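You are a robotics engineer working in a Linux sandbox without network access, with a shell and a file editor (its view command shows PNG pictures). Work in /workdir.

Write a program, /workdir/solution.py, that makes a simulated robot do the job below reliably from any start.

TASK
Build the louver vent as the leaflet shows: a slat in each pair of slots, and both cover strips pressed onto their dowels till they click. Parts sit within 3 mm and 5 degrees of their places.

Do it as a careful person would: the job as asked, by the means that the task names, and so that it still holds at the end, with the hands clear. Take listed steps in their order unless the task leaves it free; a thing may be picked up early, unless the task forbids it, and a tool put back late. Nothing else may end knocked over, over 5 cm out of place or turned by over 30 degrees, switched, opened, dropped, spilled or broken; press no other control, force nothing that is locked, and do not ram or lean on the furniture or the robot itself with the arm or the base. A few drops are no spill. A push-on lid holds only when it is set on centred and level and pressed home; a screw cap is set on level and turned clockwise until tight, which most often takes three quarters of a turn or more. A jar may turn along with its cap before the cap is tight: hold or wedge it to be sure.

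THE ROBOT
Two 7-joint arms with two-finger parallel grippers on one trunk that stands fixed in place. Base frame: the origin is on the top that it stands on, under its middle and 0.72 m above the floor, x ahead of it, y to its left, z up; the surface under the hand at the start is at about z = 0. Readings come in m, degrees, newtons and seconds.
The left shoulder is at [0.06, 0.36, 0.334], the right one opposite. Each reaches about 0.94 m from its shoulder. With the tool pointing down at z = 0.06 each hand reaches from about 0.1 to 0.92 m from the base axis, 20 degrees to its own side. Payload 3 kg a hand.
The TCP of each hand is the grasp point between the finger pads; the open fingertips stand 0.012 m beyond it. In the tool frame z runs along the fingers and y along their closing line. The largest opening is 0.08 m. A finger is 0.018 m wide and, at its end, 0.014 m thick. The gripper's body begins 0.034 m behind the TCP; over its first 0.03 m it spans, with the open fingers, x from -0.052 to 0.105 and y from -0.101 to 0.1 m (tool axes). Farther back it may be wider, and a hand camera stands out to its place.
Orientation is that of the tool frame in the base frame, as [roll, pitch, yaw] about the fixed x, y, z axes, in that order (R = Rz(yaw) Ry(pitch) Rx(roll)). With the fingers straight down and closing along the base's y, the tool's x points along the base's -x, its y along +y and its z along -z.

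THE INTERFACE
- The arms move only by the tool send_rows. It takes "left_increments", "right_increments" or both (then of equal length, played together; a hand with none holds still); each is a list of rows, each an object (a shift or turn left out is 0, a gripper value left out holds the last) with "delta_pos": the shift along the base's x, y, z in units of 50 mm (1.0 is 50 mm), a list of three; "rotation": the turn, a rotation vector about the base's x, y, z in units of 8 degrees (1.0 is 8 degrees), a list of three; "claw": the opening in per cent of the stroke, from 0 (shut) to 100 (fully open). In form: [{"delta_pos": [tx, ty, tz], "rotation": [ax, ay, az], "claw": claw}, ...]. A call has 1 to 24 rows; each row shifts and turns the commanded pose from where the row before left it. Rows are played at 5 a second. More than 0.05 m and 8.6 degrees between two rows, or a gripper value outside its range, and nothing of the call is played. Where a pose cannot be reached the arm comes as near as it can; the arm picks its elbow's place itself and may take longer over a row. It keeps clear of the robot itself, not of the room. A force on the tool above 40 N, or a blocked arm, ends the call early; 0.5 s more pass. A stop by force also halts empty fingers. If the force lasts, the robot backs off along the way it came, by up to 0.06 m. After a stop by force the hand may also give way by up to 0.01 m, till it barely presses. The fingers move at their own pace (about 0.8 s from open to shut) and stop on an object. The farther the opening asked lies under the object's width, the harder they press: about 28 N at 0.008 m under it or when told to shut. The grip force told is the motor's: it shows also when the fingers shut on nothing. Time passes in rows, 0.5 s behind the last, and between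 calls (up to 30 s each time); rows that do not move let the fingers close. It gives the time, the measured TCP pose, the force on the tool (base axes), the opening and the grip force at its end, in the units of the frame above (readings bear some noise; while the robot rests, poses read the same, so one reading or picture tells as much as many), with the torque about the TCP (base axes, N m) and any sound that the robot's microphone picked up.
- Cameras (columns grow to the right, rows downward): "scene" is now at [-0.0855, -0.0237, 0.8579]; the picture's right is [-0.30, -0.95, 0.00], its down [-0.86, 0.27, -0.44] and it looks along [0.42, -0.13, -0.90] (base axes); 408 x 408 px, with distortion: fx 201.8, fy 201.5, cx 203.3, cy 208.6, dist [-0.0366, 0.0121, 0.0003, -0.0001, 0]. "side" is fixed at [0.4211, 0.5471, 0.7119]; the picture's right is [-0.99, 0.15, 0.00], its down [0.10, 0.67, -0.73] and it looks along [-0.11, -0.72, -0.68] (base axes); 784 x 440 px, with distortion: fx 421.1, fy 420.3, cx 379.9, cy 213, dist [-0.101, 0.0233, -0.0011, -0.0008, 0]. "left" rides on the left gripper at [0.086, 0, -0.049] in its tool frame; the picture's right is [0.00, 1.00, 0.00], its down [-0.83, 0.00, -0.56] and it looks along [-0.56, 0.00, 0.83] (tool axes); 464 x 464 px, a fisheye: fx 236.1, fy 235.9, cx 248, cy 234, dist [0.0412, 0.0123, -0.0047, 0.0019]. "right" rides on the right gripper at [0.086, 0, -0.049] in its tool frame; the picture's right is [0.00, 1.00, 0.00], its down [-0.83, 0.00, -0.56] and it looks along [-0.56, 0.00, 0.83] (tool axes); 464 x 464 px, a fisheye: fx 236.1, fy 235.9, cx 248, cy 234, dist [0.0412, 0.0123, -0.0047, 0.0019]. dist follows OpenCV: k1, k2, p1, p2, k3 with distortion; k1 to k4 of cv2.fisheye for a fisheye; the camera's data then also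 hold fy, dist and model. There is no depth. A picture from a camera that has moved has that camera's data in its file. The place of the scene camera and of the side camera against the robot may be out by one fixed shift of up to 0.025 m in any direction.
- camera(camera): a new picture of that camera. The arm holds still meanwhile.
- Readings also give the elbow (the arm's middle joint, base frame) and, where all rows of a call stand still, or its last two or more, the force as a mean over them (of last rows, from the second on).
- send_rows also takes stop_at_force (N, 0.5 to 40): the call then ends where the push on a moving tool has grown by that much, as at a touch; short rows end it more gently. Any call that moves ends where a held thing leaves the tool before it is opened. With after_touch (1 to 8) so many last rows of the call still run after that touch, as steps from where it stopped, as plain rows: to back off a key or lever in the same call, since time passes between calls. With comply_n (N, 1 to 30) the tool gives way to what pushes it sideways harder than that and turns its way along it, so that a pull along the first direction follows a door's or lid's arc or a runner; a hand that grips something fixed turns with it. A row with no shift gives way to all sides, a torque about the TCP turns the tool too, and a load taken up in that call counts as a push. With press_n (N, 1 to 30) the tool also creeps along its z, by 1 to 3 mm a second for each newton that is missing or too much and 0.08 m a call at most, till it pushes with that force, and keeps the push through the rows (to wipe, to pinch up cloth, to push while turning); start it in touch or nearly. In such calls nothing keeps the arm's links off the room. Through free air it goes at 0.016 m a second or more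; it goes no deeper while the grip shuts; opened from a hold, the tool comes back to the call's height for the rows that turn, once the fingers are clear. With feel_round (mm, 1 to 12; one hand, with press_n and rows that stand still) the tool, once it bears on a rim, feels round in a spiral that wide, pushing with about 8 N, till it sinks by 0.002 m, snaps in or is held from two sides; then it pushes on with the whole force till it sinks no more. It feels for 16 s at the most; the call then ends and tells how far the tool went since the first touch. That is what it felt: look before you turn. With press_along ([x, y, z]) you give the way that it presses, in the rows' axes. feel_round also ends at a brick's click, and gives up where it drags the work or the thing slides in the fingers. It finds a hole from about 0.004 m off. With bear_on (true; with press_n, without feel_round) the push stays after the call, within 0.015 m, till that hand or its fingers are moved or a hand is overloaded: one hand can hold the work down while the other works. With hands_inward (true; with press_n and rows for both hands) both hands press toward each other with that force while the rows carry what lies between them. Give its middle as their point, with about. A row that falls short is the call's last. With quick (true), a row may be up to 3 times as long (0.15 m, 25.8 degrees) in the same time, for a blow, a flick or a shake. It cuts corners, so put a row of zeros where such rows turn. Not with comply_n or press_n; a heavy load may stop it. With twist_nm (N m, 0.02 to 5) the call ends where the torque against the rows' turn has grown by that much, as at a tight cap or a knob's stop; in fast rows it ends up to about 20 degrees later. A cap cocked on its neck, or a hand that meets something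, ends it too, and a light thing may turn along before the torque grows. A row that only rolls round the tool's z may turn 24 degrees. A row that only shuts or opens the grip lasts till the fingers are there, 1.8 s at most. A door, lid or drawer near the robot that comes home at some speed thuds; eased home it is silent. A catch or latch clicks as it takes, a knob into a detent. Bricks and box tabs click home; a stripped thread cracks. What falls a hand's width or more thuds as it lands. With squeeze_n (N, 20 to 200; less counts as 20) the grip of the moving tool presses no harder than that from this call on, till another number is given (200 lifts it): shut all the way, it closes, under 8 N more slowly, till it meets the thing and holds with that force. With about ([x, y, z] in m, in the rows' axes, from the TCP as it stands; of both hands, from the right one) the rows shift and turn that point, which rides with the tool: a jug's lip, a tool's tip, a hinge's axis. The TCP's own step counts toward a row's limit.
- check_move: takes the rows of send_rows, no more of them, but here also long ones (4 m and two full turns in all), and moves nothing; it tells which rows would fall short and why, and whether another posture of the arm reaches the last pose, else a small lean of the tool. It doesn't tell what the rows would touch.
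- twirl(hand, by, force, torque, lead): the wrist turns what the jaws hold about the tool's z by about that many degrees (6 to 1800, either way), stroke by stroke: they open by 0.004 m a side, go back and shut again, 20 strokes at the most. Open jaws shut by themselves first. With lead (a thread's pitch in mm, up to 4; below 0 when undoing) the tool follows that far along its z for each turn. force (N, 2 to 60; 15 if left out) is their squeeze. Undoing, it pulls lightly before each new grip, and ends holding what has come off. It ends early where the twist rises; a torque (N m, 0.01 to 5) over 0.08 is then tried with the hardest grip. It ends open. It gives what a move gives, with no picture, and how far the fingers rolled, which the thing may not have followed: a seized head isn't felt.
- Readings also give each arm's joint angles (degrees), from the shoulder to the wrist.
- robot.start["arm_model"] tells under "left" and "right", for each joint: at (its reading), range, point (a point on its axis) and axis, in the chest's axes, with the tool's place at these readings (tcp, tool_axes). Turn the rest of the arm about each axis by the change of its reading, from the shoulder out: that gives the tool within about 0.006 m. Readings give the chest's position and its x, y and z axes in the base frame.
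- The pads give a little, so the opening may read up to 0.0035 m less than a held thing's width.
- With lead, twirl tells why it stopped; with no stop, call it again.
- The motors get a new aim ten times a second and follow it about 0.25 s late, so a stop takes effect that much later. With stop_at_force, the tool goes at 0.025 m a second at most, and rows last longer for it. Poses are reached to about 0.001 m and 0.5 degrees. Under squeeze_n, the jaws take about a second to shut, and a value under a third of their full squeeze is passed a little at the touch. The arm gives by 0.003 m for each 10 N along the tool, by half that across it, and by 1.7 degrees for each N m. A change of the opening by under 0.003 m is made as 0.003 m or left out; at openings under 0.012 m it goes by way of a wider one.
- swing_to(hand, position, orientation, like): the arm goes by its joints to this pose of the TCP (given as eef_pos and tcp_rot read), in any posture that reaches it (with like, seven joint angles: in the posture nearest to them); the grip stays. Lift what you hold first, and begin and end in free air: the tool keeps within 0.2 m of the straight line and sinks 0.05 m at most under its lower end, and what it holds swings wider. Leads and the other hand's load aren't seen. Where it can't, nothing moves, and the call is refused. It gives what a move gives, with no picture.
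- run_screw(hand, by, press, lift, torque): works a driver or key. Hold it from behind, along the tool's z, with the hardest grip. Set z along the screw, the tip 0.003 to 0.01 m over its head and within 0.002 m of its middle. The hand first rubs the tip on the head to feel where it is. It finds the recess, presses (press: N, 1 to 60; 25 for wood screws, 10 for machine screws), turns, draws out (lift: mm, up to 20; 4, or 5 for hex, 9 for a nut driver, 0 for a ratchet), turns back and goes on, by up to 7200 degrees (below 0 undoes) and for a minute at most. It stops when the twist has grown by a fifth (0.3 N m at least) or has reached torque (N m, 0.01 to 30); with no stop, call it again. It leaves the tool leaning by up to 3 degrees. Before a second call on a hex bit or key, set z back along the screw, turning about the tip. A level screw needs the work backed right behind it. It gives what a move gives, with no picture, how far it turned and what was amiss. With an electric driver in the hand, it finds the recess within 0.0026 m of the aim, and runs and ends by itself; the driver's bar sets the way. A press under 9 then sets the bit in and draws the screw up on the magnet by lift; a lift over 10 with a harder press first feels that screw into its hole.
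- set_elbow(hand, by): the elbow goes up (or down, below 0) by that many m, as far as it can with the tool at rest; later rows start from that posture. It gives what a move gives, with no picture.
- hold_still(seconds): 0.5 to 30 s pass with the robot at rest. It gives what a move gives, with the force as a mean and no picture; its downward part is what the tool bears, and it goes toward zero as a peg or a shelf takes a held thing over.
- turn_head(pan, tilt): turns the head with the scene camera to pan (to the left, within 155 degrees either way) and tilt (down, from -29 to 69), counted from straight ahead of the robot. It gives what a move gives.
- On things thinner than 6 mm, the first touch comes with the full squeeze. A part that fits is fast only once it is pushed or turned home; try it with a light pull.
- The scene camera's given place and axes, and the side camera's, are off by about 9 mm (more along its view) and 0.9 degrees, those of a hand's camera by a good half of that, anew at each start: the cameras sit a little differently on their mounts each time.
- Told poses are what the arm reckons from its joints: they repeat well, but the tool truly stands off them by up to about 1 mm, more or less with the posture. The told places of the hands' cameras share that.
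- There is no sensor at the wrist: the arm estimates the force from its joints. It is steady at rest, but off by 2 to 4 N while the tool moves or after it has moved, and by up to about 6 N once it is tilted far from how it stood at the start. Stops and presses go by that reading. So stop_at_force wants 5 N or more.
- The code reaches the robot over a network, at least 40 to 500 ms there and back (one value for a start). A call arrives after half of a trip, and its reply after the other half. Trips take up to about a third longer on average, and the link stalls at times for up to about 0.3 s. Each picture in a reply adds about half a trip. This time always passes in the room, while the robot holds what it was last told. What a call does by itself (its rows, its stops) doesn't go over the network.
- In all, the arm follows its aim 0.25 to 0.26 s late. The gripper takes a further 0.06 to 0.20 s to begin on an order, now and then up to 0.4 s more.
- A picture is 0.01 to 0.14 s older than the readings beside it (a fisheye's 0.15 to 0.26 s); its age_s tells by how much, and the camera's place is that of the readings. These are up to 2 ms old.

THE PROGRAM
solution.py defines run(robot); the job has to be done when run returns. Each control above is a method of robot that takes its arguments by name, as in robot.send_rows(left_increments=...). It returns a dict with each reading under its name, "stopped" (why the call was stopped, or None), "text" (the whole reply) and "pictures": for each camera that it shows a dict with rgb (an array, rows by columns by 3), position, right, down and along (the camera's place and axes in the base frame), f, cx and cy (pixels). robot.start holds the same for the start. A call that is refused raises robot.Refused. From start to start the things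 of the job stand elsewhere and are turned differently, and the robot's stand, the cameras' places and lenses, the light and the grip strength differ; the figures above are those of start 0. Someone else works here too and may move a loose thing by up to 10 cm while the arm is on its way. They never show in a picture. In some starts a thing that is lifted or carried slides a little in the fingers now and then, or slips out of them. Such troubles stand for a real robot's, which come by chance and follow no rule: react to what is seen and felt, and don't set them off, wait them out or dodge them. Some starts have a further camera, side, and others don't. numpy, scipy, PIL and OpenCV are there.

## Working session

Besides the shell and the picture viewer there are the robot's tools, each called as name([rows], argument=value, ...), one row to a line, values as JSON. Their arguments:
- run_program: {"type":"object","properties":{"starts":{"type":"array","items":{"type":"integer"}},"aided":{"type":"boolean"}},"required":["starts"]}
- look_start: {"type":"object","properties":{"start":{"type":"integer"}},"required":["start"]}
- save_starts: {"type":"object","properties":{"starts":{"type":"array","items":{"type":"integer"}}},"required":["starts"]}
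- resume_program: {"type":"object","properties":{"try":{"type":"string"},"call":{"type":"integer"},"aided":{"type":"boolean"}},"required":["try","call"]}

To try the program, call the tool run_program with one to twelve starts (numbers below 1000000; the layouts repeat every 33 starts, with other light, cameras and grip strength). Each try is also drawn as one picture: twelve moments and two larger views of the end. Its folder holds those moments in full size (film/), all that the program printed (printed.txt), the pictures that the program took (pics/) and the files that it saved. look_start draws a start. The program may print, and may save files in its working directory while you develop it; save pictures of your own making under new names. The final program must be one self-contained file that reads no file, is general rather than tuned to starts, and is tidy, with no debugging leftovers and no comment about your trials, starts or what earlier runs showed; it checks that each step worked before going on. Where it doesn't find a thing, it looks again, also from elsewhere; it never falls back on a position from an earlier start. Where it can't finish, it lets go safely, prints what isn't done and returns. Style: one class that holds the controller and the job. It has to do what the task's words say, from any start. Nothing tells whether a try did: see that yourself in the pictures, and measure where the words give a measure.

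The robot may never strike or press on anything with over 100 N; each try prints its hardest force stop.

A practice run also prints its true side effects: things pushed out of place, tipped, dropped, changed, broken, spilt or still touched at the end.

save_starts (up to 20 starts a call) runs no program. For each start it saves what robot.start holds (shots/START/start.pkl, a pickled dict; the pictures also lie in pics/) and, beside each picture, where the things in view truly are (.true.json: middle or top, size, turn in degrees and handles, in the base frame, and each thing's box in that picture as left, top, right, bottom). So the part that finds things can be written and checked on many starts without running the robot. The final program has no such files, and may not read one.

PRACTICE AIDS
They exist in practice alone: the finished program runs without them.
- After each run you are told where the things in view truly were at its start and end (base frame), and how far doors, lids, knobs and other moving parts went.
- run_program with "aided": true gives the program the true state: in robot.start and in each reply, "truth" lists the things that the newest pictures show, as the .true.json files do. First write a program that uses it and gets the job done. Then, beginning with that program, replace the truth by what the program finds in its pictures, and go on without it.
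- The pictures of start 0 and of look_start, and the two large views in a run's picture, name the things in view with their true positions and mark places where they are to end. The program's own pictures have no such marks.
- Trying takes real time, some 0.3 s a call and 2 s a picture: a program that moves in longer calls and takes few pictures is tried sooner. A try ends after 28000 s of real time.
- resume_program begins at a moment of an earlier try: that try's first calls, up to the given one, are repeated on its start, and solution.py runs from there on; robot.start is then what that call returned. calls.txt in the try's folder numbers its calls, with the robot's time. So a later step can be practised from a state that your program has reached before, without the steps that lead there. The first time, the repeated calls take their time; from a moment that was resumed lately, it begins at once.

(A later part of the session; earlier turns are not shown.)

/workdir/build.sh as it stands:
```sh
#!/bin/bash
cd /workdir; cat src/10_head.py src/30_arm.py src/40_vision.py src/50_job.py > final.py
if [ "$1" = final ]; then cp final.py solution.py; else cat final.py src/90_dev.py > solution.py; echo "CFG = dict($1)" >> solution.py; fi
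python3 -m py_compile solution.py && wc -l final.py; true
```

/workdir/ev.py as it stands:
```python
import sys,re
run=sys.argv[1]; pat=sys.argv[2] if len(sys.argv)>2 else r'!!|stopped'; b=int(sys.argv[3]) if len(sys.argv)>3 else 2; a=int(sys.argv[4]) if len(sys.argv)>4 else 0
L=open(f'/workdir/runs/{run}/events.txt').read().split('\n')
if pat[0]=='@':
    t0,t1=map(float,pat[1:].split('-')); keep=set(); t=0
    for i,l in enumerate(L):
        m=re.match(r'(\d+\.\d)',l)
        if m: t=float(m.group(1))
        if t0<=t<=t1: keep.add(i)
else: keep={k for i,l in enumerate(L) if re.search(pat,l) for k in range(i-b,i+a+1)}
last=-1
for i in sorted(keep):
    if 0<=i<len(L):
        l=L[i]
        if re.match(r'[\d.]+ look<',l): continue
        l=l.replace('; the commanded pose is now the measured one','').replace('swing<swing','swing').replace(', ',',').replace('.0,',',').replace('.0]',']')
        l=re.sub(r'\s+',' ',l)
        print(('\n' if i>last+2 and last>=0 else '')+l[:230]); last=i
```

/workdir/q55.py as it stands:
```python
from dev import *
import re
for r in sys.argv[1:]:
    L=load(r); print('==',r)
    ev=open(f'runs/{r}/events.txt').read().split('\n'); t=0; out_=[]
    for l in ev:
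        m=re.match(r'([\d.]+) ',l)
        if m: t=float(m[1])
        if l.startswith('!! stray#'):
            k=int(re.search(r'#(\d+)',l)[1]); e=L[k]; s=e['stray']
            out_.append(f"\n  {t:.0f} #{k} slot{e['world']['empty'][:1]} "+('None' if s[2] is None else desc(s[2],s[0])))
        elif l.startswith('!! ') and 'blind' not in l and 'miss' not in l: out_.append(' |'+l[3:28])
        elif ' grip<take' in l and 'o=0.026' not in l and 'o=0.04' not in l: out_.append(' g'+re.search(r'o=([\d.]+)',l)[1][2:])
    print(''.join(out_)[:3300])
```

```bash
cd /workdir; python3 q55.py 045_start105;  python3 ev.py 045_start105 @560-592 | cut -c1-190 | grep -v "settle\|look"; python3 ev.py 045_start105 @612-650 | cut -c1-190 | grep -v "settle\|look"
```

```text
== 045_start105

  561 #3 slot[4] [443.2,-40.3,30.0] yaw13.0 pitch14.0 roll-38.1 g007 |take x
  609 #7 slot[4] [438.5,-54.9,31.1] yaw22.6 pitch14.7 roll-30.9 g0367 |hand_over x
  663 #11 slot[4] [358.0,-30.6,39.0] yaw89.5 pitch0.0 roll0.0
!! stray#3
569.6 grip<fetch<fetch_or_drag l [339.9,360.3,660.1] [179.9,-19.9,179.9] F=[0.1,-1.7,-2.1] o=0.0263 q=[0,-24,0,90,0,133,0] 
571.0 move<withdraw<park r [444.8,-137.6,160.1] [-179.9,-19.9,180] F=[3,0.3,0.7] o=0.08 q=[28,8,0,135,11,56,20] 
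573.6 swing<park<travel r [339.3,-360.2,660.1] [179.9,-19.7,-179.9] F=[0.6,0.5,1.4] o=0.08 q=[0,-24,0,90,0,133,0] 
577.0 swing<travel<fetch l [442.7,-71,124.7] [-155.3,-2.4,5.3] F=[-0.3,-2.4,-1.9] o=0.0263 q=[51,31,2,104,-17,66,-111] 
578.2 move<travel<fetch l [443.5,-70.9,85.1] [-155.4,-2.4,5.5] F=[-0.3,-1.6,-1] o=0.0263 q=[50,36,2,104,-18,62,-110] 
579.0 move<take<fetch l [443.3,-70.8,85.2] [-155.4,-2.4,5.4] F=[-0.3,-1.6,-1] o=0.0263 q=[50,36,2,104,-18,62,-110] 
580.4 move<take<fetch l [437,-64.1,67.7] [-155.4,-2.4,5.5] F=[-0.9,-1.8,-1.3] o=0.0263 q=[50,36,2,106,-19,60,-109] 
583.2 move<take<fetch l [432,-57.6,53.3] [-155.8,-2.5,5.4] F=[1.5,-3.6,6.8] o=0.0262 q=[50,37,2,108,-19,57,-108] 
584.5 grip<take<fetch l [431.4,-57.5,54.2] [-155,-2.1,5.2] F=[0.5,-2.8,6.8] o=0.007 q=[50,37,2,107,-19,58,-109] 
586.8 move<draw_out<take l [425.4,-71.7,65.8] [-154.6,-2.3,5.2] F=[-11.1,-5,3.2] o=0.005 q=[51,37,3,105,-19,61,-108] ["stopped in row 8 (left hand): the force on the tool changed by as much 
588.4 grip<take<fetch l [425.1,-71.9,65.8] [-154.6,-2.4,5.2] F=[0.1,-1.9,-0.5] o=0.026 q=[51,37,3,105,-19,61,-108] 
589.3 move<take<fetch l [439.8,-79,90.2] [-154.7,-2.8,5.2] F=[-0.2,-2.5,-1.5] o=0.026 q=[50,36,3,102,-19,64,-109] 
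!! take x
618.2 grip<fetch<fetch_or_drag r [339.7,-359.9,659.9] [179.9,-19.9,-179.8] F=[1.2,0.2,0.8] o=0.047 q=[0,-24,0,90,0,133,0] 
619.4 move<withdraw<park l [444.9,-148,160.1] [179.9,-20,-179.8] F=[0.8,-0.8,-2.4] o=0.08 q=[47,34,2,94,15,66,41] 
621.8 swing<park<travel l [339.9,359.7,659.7] [-179.7,-19.9,179.8] F=[0.3,0.5,-1.1] o=0.08 q=[0,-24,0,90,0,133,0] 
624.4 swing<travel<fetch r [427.3,-24.6,125] [-165.8,-15.1,-157.4] F=[-0.2,-1.4,0.7] o=0.047 q=[43,20,2,123,-10,57,27] 
625.6 move<travel<fetch r [427.9,-24,84.5] [-165.9,-15.1,-157.4] F=[0.5,-0.8,1.7] o=0.047 q=[43,25,2,123,-10,52,28] 
626.4 move<take<fetch r [427.7,-24.1,84.7] [-165.9,-15,-157.4] F=[0.6,-0.9,1.8] o=0.047 q=[43,24,2,123,-10,52,28] 
628.6 move<take<fetch r [427.6,-47.1,52.7] [-165.9,-15,-157.5] F=[0.7,-0.4,0.4] o=0.047 q=[42,27,1,126,-12,47,28] 
633.7 move<take<fetch r [427.6,-58.5,36.1] [-166,-14.5,-157.4] F=[0.2,0.6,3.1] o=0.047 q=[41,28,0,127,-13,44,28] 
635.5 grip<take<fetch r [427.4,-58.4,35.3] [-165.7,-14.6,-157.5] F=[0.4,0.6,0.7] o=0.0367 q=[42,28,0,127,-13,44,28] 
636.9 move<draw_out<take r [427.8,-58.8,55.6] [-165.7,-14.6,-157.5] F=[1,0.6,0.6] o=0.0367 q=[41,25,0,128,-12,46,27] 
!! hand_over x
638.1 move<withdraw<bring r [427.6,-58.7,105.3] [-165.7,-14.6,-157.5] F=[0.1,-0.1,0.6] o=0.0367 q=[41,19,1,128,-12,52,26] 
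641.1 move<sweep<<genexpr> r [358.1,-42.7,105.6] [180,0,-90] F=[1.5,-0.2,-0.8] o=0.0367 q=[32,8,14,150,-5,23,-40] 
642.0 move<bring<lay_down r [357,-42.4,76] [179.9,0,-90] F=[0.7,-0.5,-0.2] o=0.0367 q=[33,13,12,149,-9,18,-36] 
649.3 move<lay_down<recover_slat r [358.9,-42.7,44.9] [-179.9,0,-90] F=[1.2,0.5,1.9] o=0.0367 q=[35,19,9,148,-13,14,-34] ["stopped in row 10 (right hand): the force on the tool changed by as
```

```bash
cd /workdir; ./build.sh 'miss=0.5,off=(0.0012,0.003),blind=0.6,limit=2400,seed=13'; tail -1 solution.py
```

```text
1472 final.py
CFG = dict(miss=0.5,off=(0.0012,0.003),blind=0.6,limit=2400,seed=13)
```

```bash
cd /workdir && grep -n "^CFG" solution.py && wc -l solution.py && ls runs | tail -5
```

```text
1595:CFG = dict(miss=0.5,off=(0.0012,0.003),blind=0.6,limit=2400,seed=13)
1595 solution.py
044_start107
044_start108
044_start109
044_start111
045_start105
```

run_program(starts=[100,102,103,105,107,108,109,111])

```text
start 100: the program ran to its end; ended at 2077 s after 1330 calls; force stops 1, the hardest at 40 N; side effects: none; picture: runs/046_start100/film.png
truly, at the start (base frame, m): louver slat middle [0.462, 0.498, 0.031], turned -88.0 degrees; louver slat middle [0.463, 0.458, 0.031], turned -88.0 degrees; louver slat middle [0.464, 0.418, 0.031], turned -88.0 degrees; louver slat middle [0.465, 0.378, 0.031], turned -88.0 degrees; louver slat middle [0.32, -0.186, 0.031], turned -91.0 degrees; louver slat middle [0.319, -0.226, 0.031], turned -91.0 degrees; louver slat middle [0.319, -0.266, 0.031], turned -91.0 degrees; louver slat middle [0.318, -0.306, 0.031], turned -91.0 degrees; louver slat middle [0.317, -0.346, 0.031], turned -91.0 degrees; cover strip middle [0.157, -0.021, 0.006], turned -77.0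 degrees; cover strip middle [0.249, 0.073, 0.006], turned -85.0 degrees; slat stand middle [0.464, 0.438, 0.012], turned 2.0 degrees; leaflet middle [0.692, 0.199, 0.133], turned -90.0 degrees; spring clamp middle [0.751, 0.536, 0.012], turned -98.0 degrees; folding rule middle [0.73, -0.4, 0.017], turned -80.0 degrees; slat stand middle [0.319, -0.266, 0.012], turned -1.0 degrees
truly, at the end (base frame, m): louver slat middle [0.445, 0.154, 0.02], turned -90.0 degrees; louver slat middle [0.445, 0.126, 0.02], turned -90.0 degrees; louver slat middle [0.445, 0.098, 0.02], turned -90.0 degrees; louver slat middle [0.445, 0.07, 0.02], turned -90.0 degrees; louver slat middle [0.446, -0.042, 0.02], turned -90.0 degrees; louver slat middle [0.266, 0.086, 0.003], turned 81.0 degrees; louver slat middle [0.445, -0.014, 0.02], turned -90.0 degrees; louver slat middle [0.446, 0.014, 0.02], turned -90.0 degrees; louver slat middle [0.446, 0.042, 0.02], turned -90.0 degrees; cover strip middle [0.157, -0.021, 0.006], turned -77.0 degrees; cover strip middle [0.227, 0.074, 0.006], turned -88.0 degrees
Not finished, a slat would not go in.
1 slats and 2 cover strips are not in place.
empty [8] covers 0 forced 0 96s slat_is_home x; 142s take x; 191s take x; 214s drag; 291s take x; 335s take x; 381s take x; 404s drag

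start 102: the program ran to its end; ended at 1036 s after 769 calls; force stops 0; side effects: none; picture: runs/046_start102/film.png
truly, at the start (base frame, m): louver slat middle [0.384, 0.471, 0.031], turned -108.0 degrees; louver slat middle [0.372, 0.433, 0.031], turned -108.0 degrees; louver slat middle [0.36, 0.394, 0.031], turned -108.0 degrees; louver slat middle [0.348, 0.356, 0.031], turned -108.0 degrees; louver slat middle [0.459, -0.213, 0.031], turned -90.0 degrees; louver slat middle [0.458, -0.253, 0.031], turned -90.0 degrees; louver slat middle [0.458, -0.293, 0.031], turned -90.0 degrees; louver slat middle [0.458, -0.333, 0.031], turned -90.0 degrees; louver slat middle [0.458, -0.373, 0.031], turned -90.0 degrees; cover strip middle [0.141, 0.124, 0.006], turned -92.0 degrees; cover strip middle [0.264, 0.09, 0.006], turned -81.0 degrees; slat stand middle [0.458, -0.293, 0.012], turned 0.0 degrees; leaflet middle [0.696, 0.084, 0.133], turned -89.0 degrees; slat stand middle [0.366, 0.414, 0.012], turned -18.0 degrees; spring clamp middle [0.751, 0.536, 0.012], turned -98.0 degrees; folding rule middle [0.73, -0.4, 0.017], turned -80.0 degrees
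truly, at the end (base frame, m): louver slat middle [0.445, 0.126, 0.02], turned -90.0 degrees; louver slat middle [0.445, 0.154, 0.02], turned -90.0 degrees; louver slat middle [0.445, 0.182, 0.02], turned -90.0 degrees; louver slat middle [0.445, 0.042, 0.02], turned -90.0 degrees; louver slat middle [0.444, -0.042, 0.02], turned -90.0 degrees; louver slat middle [0.445, -0.014, 0.02], turned -90.0 degrees; louver slat middle [0.445, 0.014, 0.02], turned -90.0 degrees; louver slat middle [0.445, 0.07, 0.02], turned -90.0 degrees; louver slat middle [0.445, 0.098, 0.02], turned -90.0 degrees; cover strip middle [0.362, 0.07, 0.042], turned -90.0 degrees; cover strip middle [0.528, 0.07, 0.042], turned -90.0 degrees
empty [] covers 2 forced 0 88s slat_is_home x; 141s insert_slat x; 146s sweep x; 247s slat_is_home x; 535s insert_slat x; 631s slat_is_home x; 686s insert_slat x; 779s insert_slat x

start 103: the program ran to its end; ended at 1773 s after 1166 calls; force stops 2, the hardest at 40 N; side effects: none; picture: runs/046_start103/film.png
truly, at the start (base frame, m): louver slat middle [0.486, 0.457, 0.031], turned -90.0 degrees; louver slat middle [0.486, 0.417, 0.031], turned -90.0 degrees; louver slat middle [0.486, 0.377, 0.031], turned -90.0 degrees; louver slat middle [0.486, 0.337, 0.031], turned -90.0 degrees; louver slat middle [0.349, -0.263, 0.031], turned -116.0 degrees; louver slat middle [0.332, -0.299, 0.031], turned -116.0 degrees; louver slat middle [0.314, -0.335, 0.031], turned -116.0 degrees; louver slat middle [0.297, -0.371, 0.031], turned -116.0 degrees; louver slat middle [0.28, -0.407, 0.031], turned -116.0 degrees; cover strip middle [0.135, 0.073, 0.006], turned 68.0 degrees; cover strip middle [0.251, 0.025, 0.006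], turned -93.0 degrees; leaflet middle [0.687, 0.097, 0.133], turned -87.0 degrees; slat stand middle [0.314, -0.335, 0.012], turned -26.0 degrees; slat stand middle [0.486, 0.397, 0.012], turned 0.0 degrees; folding rule middle [0.73, -0.45, 0.017], turned -80.0 degrees; spring clamp middle [0.751, 0.486, 0.012], turned -98.0 degrees
truly, at the end (base frame, m): louver slat middle [0.486, 0.457, 0.031], turned -90.0 degrees; louver slat middle [0.486, 0.417, 0.031], turned -90.0 degrees; louver slat middle [0.486, 0.377, 0.031], turned -90.0 degrees; louver slat middle [0.486, 0.337, 0.031], turned -90.0 degrees; louver slat middle [0.154, -0.041, 0.003], turned 116.0 degrees; louver slat middle [0.199, -0.069, 0.003], turned -45.0 degrees; louver slat middle [0.314, -0.334, 0.031], turned -116.0 degrees; louver slat middle [0.297, -0.37, 0.031], turned -116.0 degrees; louver slat middle [0.28, -0.406, 0.031], turned -116.0 degrees; cover strip middle [0.114, 0.079, 0.006], turned 76.0 degrees; cover strip middle [0.135, 0.029, 0.006], turned -101.0 degrees
Not finished, a slat would not go in.
9 slats and 2 cover strips are not in place.
empty [0, 1, 2, 3, 4, 5, 6, 7, 8] covers 0 forced 0 101s slat_is_home x; 148s take x; 193s take x; 240s take x; 262s drag; 325s take x; 372s take x; 395s stray#42 none

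start 105: the program ran to its end; ended at 1266 s after 924 calls; force stops 0; side effects: none; picture: runs/046_start105/film.png
truly, at the start (base frame, m): louver slat middle [0.512, 0.385, 0.031], turned -117.0 degrees; louver slat middle [0.494, 0.349, 0.031], turned -117.0 degrees; louver slat middle [0.476, 0.314, 0.031], turned -117.0 degrees; louver slat middle [0.458, 0.278, 0.031], turned -117.0 degrees; louver slat middle [0.477, -0.334, 0.031], turned -116.0 degrees; louver slat middle [0.459, -0.37, 0.031], turned -116.0 degrees; louver slat middle [0.441, -0.406, 0.031], turned -116.0 degrees; louver slat middle [0.424, -0.442, 0.031], turned -116.0 degrees; louver slat middle [0.406, -0.478, 0.031], turned -116.0 degrees; cover strip middle [0.15, 0.097, 0.006], turned 76.0 degrees; cover strip middle [0.242, -0.147, 0.006], turned -93.0 degrees; louver frame middle [0.445, -0.03, 0.023], turned -90.0 degrees; slat stand middle [0.441, -0.406, 0.012], turned -26.0 degrees; slat stand middle [0.485, 0.332, 0.012], turned -27.0 degrees; folding rule middle [0.73, -0.5, 0.017], turned -80.0 degrees; leaflet middle [0.723, -0.118, 0.133], turned -91.0 degrees
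truly, at the end (base frame, m): louver slat middle [0.441, 0.026, 0.041], turned -95.0 degrees; louver slat middle [0.442, -0.002, 0.039], turned -95.0 degrees; louver slat middle [0.442, -0.03, 0.038], turned -95.0 degrees; louver slat middle [0.443, -0.086, 0.035], turned -95.0 degrees; louver slat middle [0.443, -0.142, 0.032], turned -95.0 degrees; louver slat middle [0.443, -0.114, 0.033], turned -95.0 degrees; louver slat middle [0.443, -0.058, 0.036], turned -95.0 degrees; louver slat middle [0.442, 0.054, 0.042], turned -95.0 degrees; louver slat middle [0.419, -0.487, 0.031], turned -116.0 degrees; cover strip middle [0.15, 0.097, 0.006], turned 76.0 degrees; cover strip middle [0.242, -0.147, 0.006], turned -93.0 degrees
Not finished, the frame was not found.
2 slats and 2 cover strips are not in place.
empty [7, 8] covers 0 forced 0 94s insert_slat x; 220s slat_is_home x; 460s slat_is_home x; 516s insert_slat x; 627s slat_is_home x; 691s insert_slat x; 693s SLIP; 693s sweep x

start 107: the program ran to its end; ended at 986 s after 644 calls; force stops 0; side effects: none; picture: runs/046_start107/film.png
truly, at the start (base frame, m): louver slat middle [0.518, 0.323, 0.031], turned -127.0 degrees; louver slat middle [0.494, 0.291, 0.031], turned -127.0 degrees; louver slat middle [0.47, 0.259, 0.031], turned -127.0 degrees; louver slat middle [0.446, 0.227, 0.031], turned -127.0 degrees; louver slat middle [0.36, -0.351, 0.031], turned -111.0 degrees; louver slat middle [0.346, -0.388, 0.031], turned -111.0 degrees; louver slat middle [0.331, -0.425, 0.031], turned -111.0 degrees; louver slat middle [0.317, -0.462, 0.031], turned -111.0 degrees; louver slat middle [0.302, -0.5, 0.031], turned -111.0 degrees; cover strip middle [0.148, -0.006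, 0.006], turned -107.0 degrees; cover strip middle [0.261, -0.099, 0.006], turned -89.0 degrees; leaflet middle [0.697, -0.085, 0.133], turned -87.0 degrees; louver frame middle [0.445, -0.08, 0.023], turned -90.0 degrees; slat stand middle [0.331, -0.425, 0.012], turned -21.0 degrees; slat stand middle [0.482, 0.275, 0.012], turned -37.0 degrees; folding rule middle [0.73, -0.55, 0.017], turned -80.0 degrees
truly, at the end (base frame, m): louver slat middle [0.445, -0.051, 0.02], turned -90.0 degrees; louver slat middle [0.444, -0.135, 0.02], turned -90.0 degrees; louver slat middle [0.445, -0.079, 0.02], turned -90.0 degrees; louver slat middle [0.445, -0.107, 0.02], turned -90.0 degrees; louver slat middle [0.445, -0.191, 0.02], turned -90.0 degrees; louver slat middle [0.445, -0.163, 0.02], turned -90.0 degrees; louver slat middle [0.445, -0.023, 0.02], turned -90.0 degrees; louver slat middle [0.445, 0.005, 0.02], turned -90.0 degrees; louver slat middle [0.444, 0.033, 0.02], turned -90.0 degrees; cover strip middle [0.362, -0.079, 0.042], turned -90.0 degrees; cover strip middle [0.528, -0.079, 0.042], turned -90.0 degrees
empty [] covers 2 forced 0 202s insert_slat x; 350s slat_is_home x; 410s insert_slat x; 614s slat_is_home x; 671s take x; 729s hand_over x

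start 108: the program ran to its end; ended at 1078 s after 817 calls; force stops 0; side effects: none; picture: runs/046_start108/film.png
truly, at the start (base frame, m): louver slat middle [0.335, 0.276, 0.031], turned -103.0 degrees; louver slat middle [0.326, 0.237, 0.031], turned -103.0 degrees; louver slat middle [0.318, 0.198, 0.031], turned -103.0 degrees; louver slat middle [0.309, 0.159, 0.031], turned -103.0 degrees; louver slat middle [0.344, -0.431, 0.031], turned -75.0 degrees; louver slat middle [0.354, -0.47, 0.031], turned -75.0 degrees; louver slat middle [0.364, -0.508, 0.031], turned -75.0 degrees; louver slat middle [0.374, -0.547, 0.031], turned -75.0 degrees; louver slat middle [0.385, -0.586, 0.031], turned -75.0 degrees; cover strip middle [0.113, -0.142, 0.006], turned 96.0 degrees; cover strip middle [0.265, -0.198, 0.006], turned -95.0 degrees; leaflet middle [0.714, -0.11, 0.133], turned -91.0 degrees; slat stand middle [0.364, -0.508, 0.012], turned 15.0 degrees; louver frame middle [0.445, -0.13, 0.023], turned -90.0 degrees
truly, at the end (base frame, m): louver slat middle [0.445, -0.129, 0.02], turned -90.0 degrees; louver slat middle [0.445, -0.157, 0.02], turned -90.0 degrees; louver slat middle [0.445, -0.185, 0.02], turned -90.0 degrees; louver slat middle [0.445, -0.213, 0.02], turned -90.0 degrees; louver slat middle [0.445, -0.017, 0.02], turned -90.0 degrees; louver slat middle [0.445, -0.045, 0.02], turned -90.0 degrees; louver slat middle [0.445, -0.073, 0.02], turned -90.0 degrees; louver slat middle [0.445, -0.101, 0.02], turned -90.0 degrees; louver slat middle [0.445, -0.241, 0.02], turned -90.0 degrees; cover strip middle [0.362, -0.129, 0.042], turned 90.0 degrees; cover strip middle [0.528, -0.129, 0.042], turned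 -90.0 degrees
empty [] covers 2 forced 0 87s insert_slat x; 160s insert_slat x; 209s swing failed right [ 0.382 -0.582  0.125]; 244s slat_is_home x; 286s take x; 339s insert_slat x; 438s insert_slat x; 628s slat_is_home x

start 109: the program ran to its end; ended at 1084 s after 829 calls; force stops 0; side effects: none; picture: runs/046_start109/film.png
truly, at the start (base frame, m): louver slat middle [0.445, 0.251, 0.031], turned -74.0 degrees; louver slat middle [0.456, 0.213, 0.031], turned -74.0 degrees; louver slat middle [0.467, 0.174, 0.031], turned -74.0 degrees; louver slat middle [0.478, 0.136, 0.031], turned -74.0 degrees; louver slat middle [0.506, -0.435, 0.031], turned -115.0 degrees; louver slat middle [0.489, -0.471, 0.031], turned -115.0 degrees; louver slat middle [0.472, -0.507, 0.031], turned -115.0 degrees; louver slat middle [0.455, -0.544, 0.031], turned -115.0 degrees; louver slat middle [0.438, -0.58, 0.031], turned -115.0 degrees; cover strip middle [0.112, -0.136, 0.006], turned -77.0 degrees; cover strip middle [0.223, -0.091, 0.006], turned -86.0 degrees; leaflet middle [0.651, -0.129, 0.133], turned -94.0 degrees; slat stand middle [0.472, -0.507, 0.012], turned -25.0 degrees; louver frame middle [0.395, -0.13, 0.023], turned -90.0 degrees; slat stand middle [0.462, 0.194, 0.012], turned 16.0 degrees; folding rule middle [0.68, -0.6, 0.017], turned -80.0 degrees
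truly, at the end (base frame, m): louver slat middle [0.394, -0.074, 0.02], turned -90.0 degrees; louver slat middle [0.394, -0.102, 0.02], turned -90.0 degrees; louver slat middle [0.394, -0.13, 0.02], turned -90.0 degrees; louver slat middle [0.394, -0.158, 0.02], turned -90.0 degrees; louver slat middle [0.395, -0.242, 0.02], turned -90.0 degrees; louver slat middle [0.395, -0.214, 0.02], turned -90.0 degrees; louver slat middle [0.395, -0.186, 0.02], turned -90.0 degrees; louver slat middle [0.395, -0.046, 0.02], turned -90.0 degrees; louver slat middle [0.395, -0.018, 0.02], turned -90.0 degrees; cover strip middle [0.312, -0.13, 0.042], turned -90.0 degrees; cover strip middle [0.478, -0.13, 0.042], turned -90.0 degrees
empty [] covers 2 forced 0 86s insert_slat x; 217s slat_is_home x; 270s insert_slat x; 336s slat_is_home x; 399s slat_is_home x; 443s insert_slat x; 448s sweep x; 545s insert_slat x

start 111: the program ran to its end; ended at 1709 s after 1132 calls; force stops 1, the hardest at 40 N; side effects: none; picture: runs/046_start111/film.png
truly, at the start (base frame, m): louver slat middle [0.477, 0.421, 0.031], turned -57.0 degrees; louver slat middle [0.498, 0.387, 0.031], turned -57.0 degrees; louver slat middle [0.52, 0.353, 0.031], turned -57.0 degrees; louver slat middle [0.541, 0.32, 0.031], turned -57.0 degrees; louver slat middle [0.41, -0.261, 0.031], turned -57.0 degrees; louver slat middle [0.432, -0.294, 0.031], turned -57.0 degrees; louver slat middle [0.454, -0.328, 0.031], turned -57.0 degrees; louver slat middle [0.476, -0.361, 0.031], turned -57.0 degrees; louver slat middle [0.498, -0.394, 0.031], turned -57.0 degrees; cover strip middle [0.127, 0.045, 0.006], turned 72.0 degrees; cover strip middle [0.225, -0.001, 0.006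], turned -90.0 degrees; leaflet middle [0.668, -0.014, 0.133], turned -89.0 degrees; slat stand middle [0.454, -0.328, 0.012], turned 33.0 degrees; folding rule middle [0.68, -0.45, 0.017], turned -80.0 degrees; slat stand middle [0.509, 0.37, 0.012], turned 33.0 degrees; louver frame middle [0.395, 0.02, 0.023], turned -90.0 degrees
truly, at the end (base frame, m): louver slat middle [0.395, 0.104, 0.02], turned -90.0 degrees; louver slat middle [0.394, 0.048, 0.02], turned 90.0 degrees; louver slat middle [0.395, 0.02, 0.02], turned 90.0 degrees; louver slat middle [0.395, -0.008, 0.02], turned -90.0 degrees; louver slat middle [0.395, -0.092, 0.02], turned -90.0 degrees; louver slat middle [0.395, -0.064, 0.02], turned -90.0 degrees; louver slat middle [0.395, -0.036, 0.02], turned 90.0 degrees; louver slat middle [0.394, 0.132, 0.02], turned -90.0 degrees; louver slat middle [0.395, 0.076, 0.02], turned -90.0 degrees; cover strip middle [0.311, 0.02, 0.042], turned 90.0 degrees; cover strip middle [0.477, 0.02, 0.042], turned -90.0 degrees
empty [] covers 2 forced 0 110s slat_is_home x; 156s take x; 204s take x; 225s drag; 299s SLIP; 302s take x; 442s slat_is_home x; 497s take x
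```

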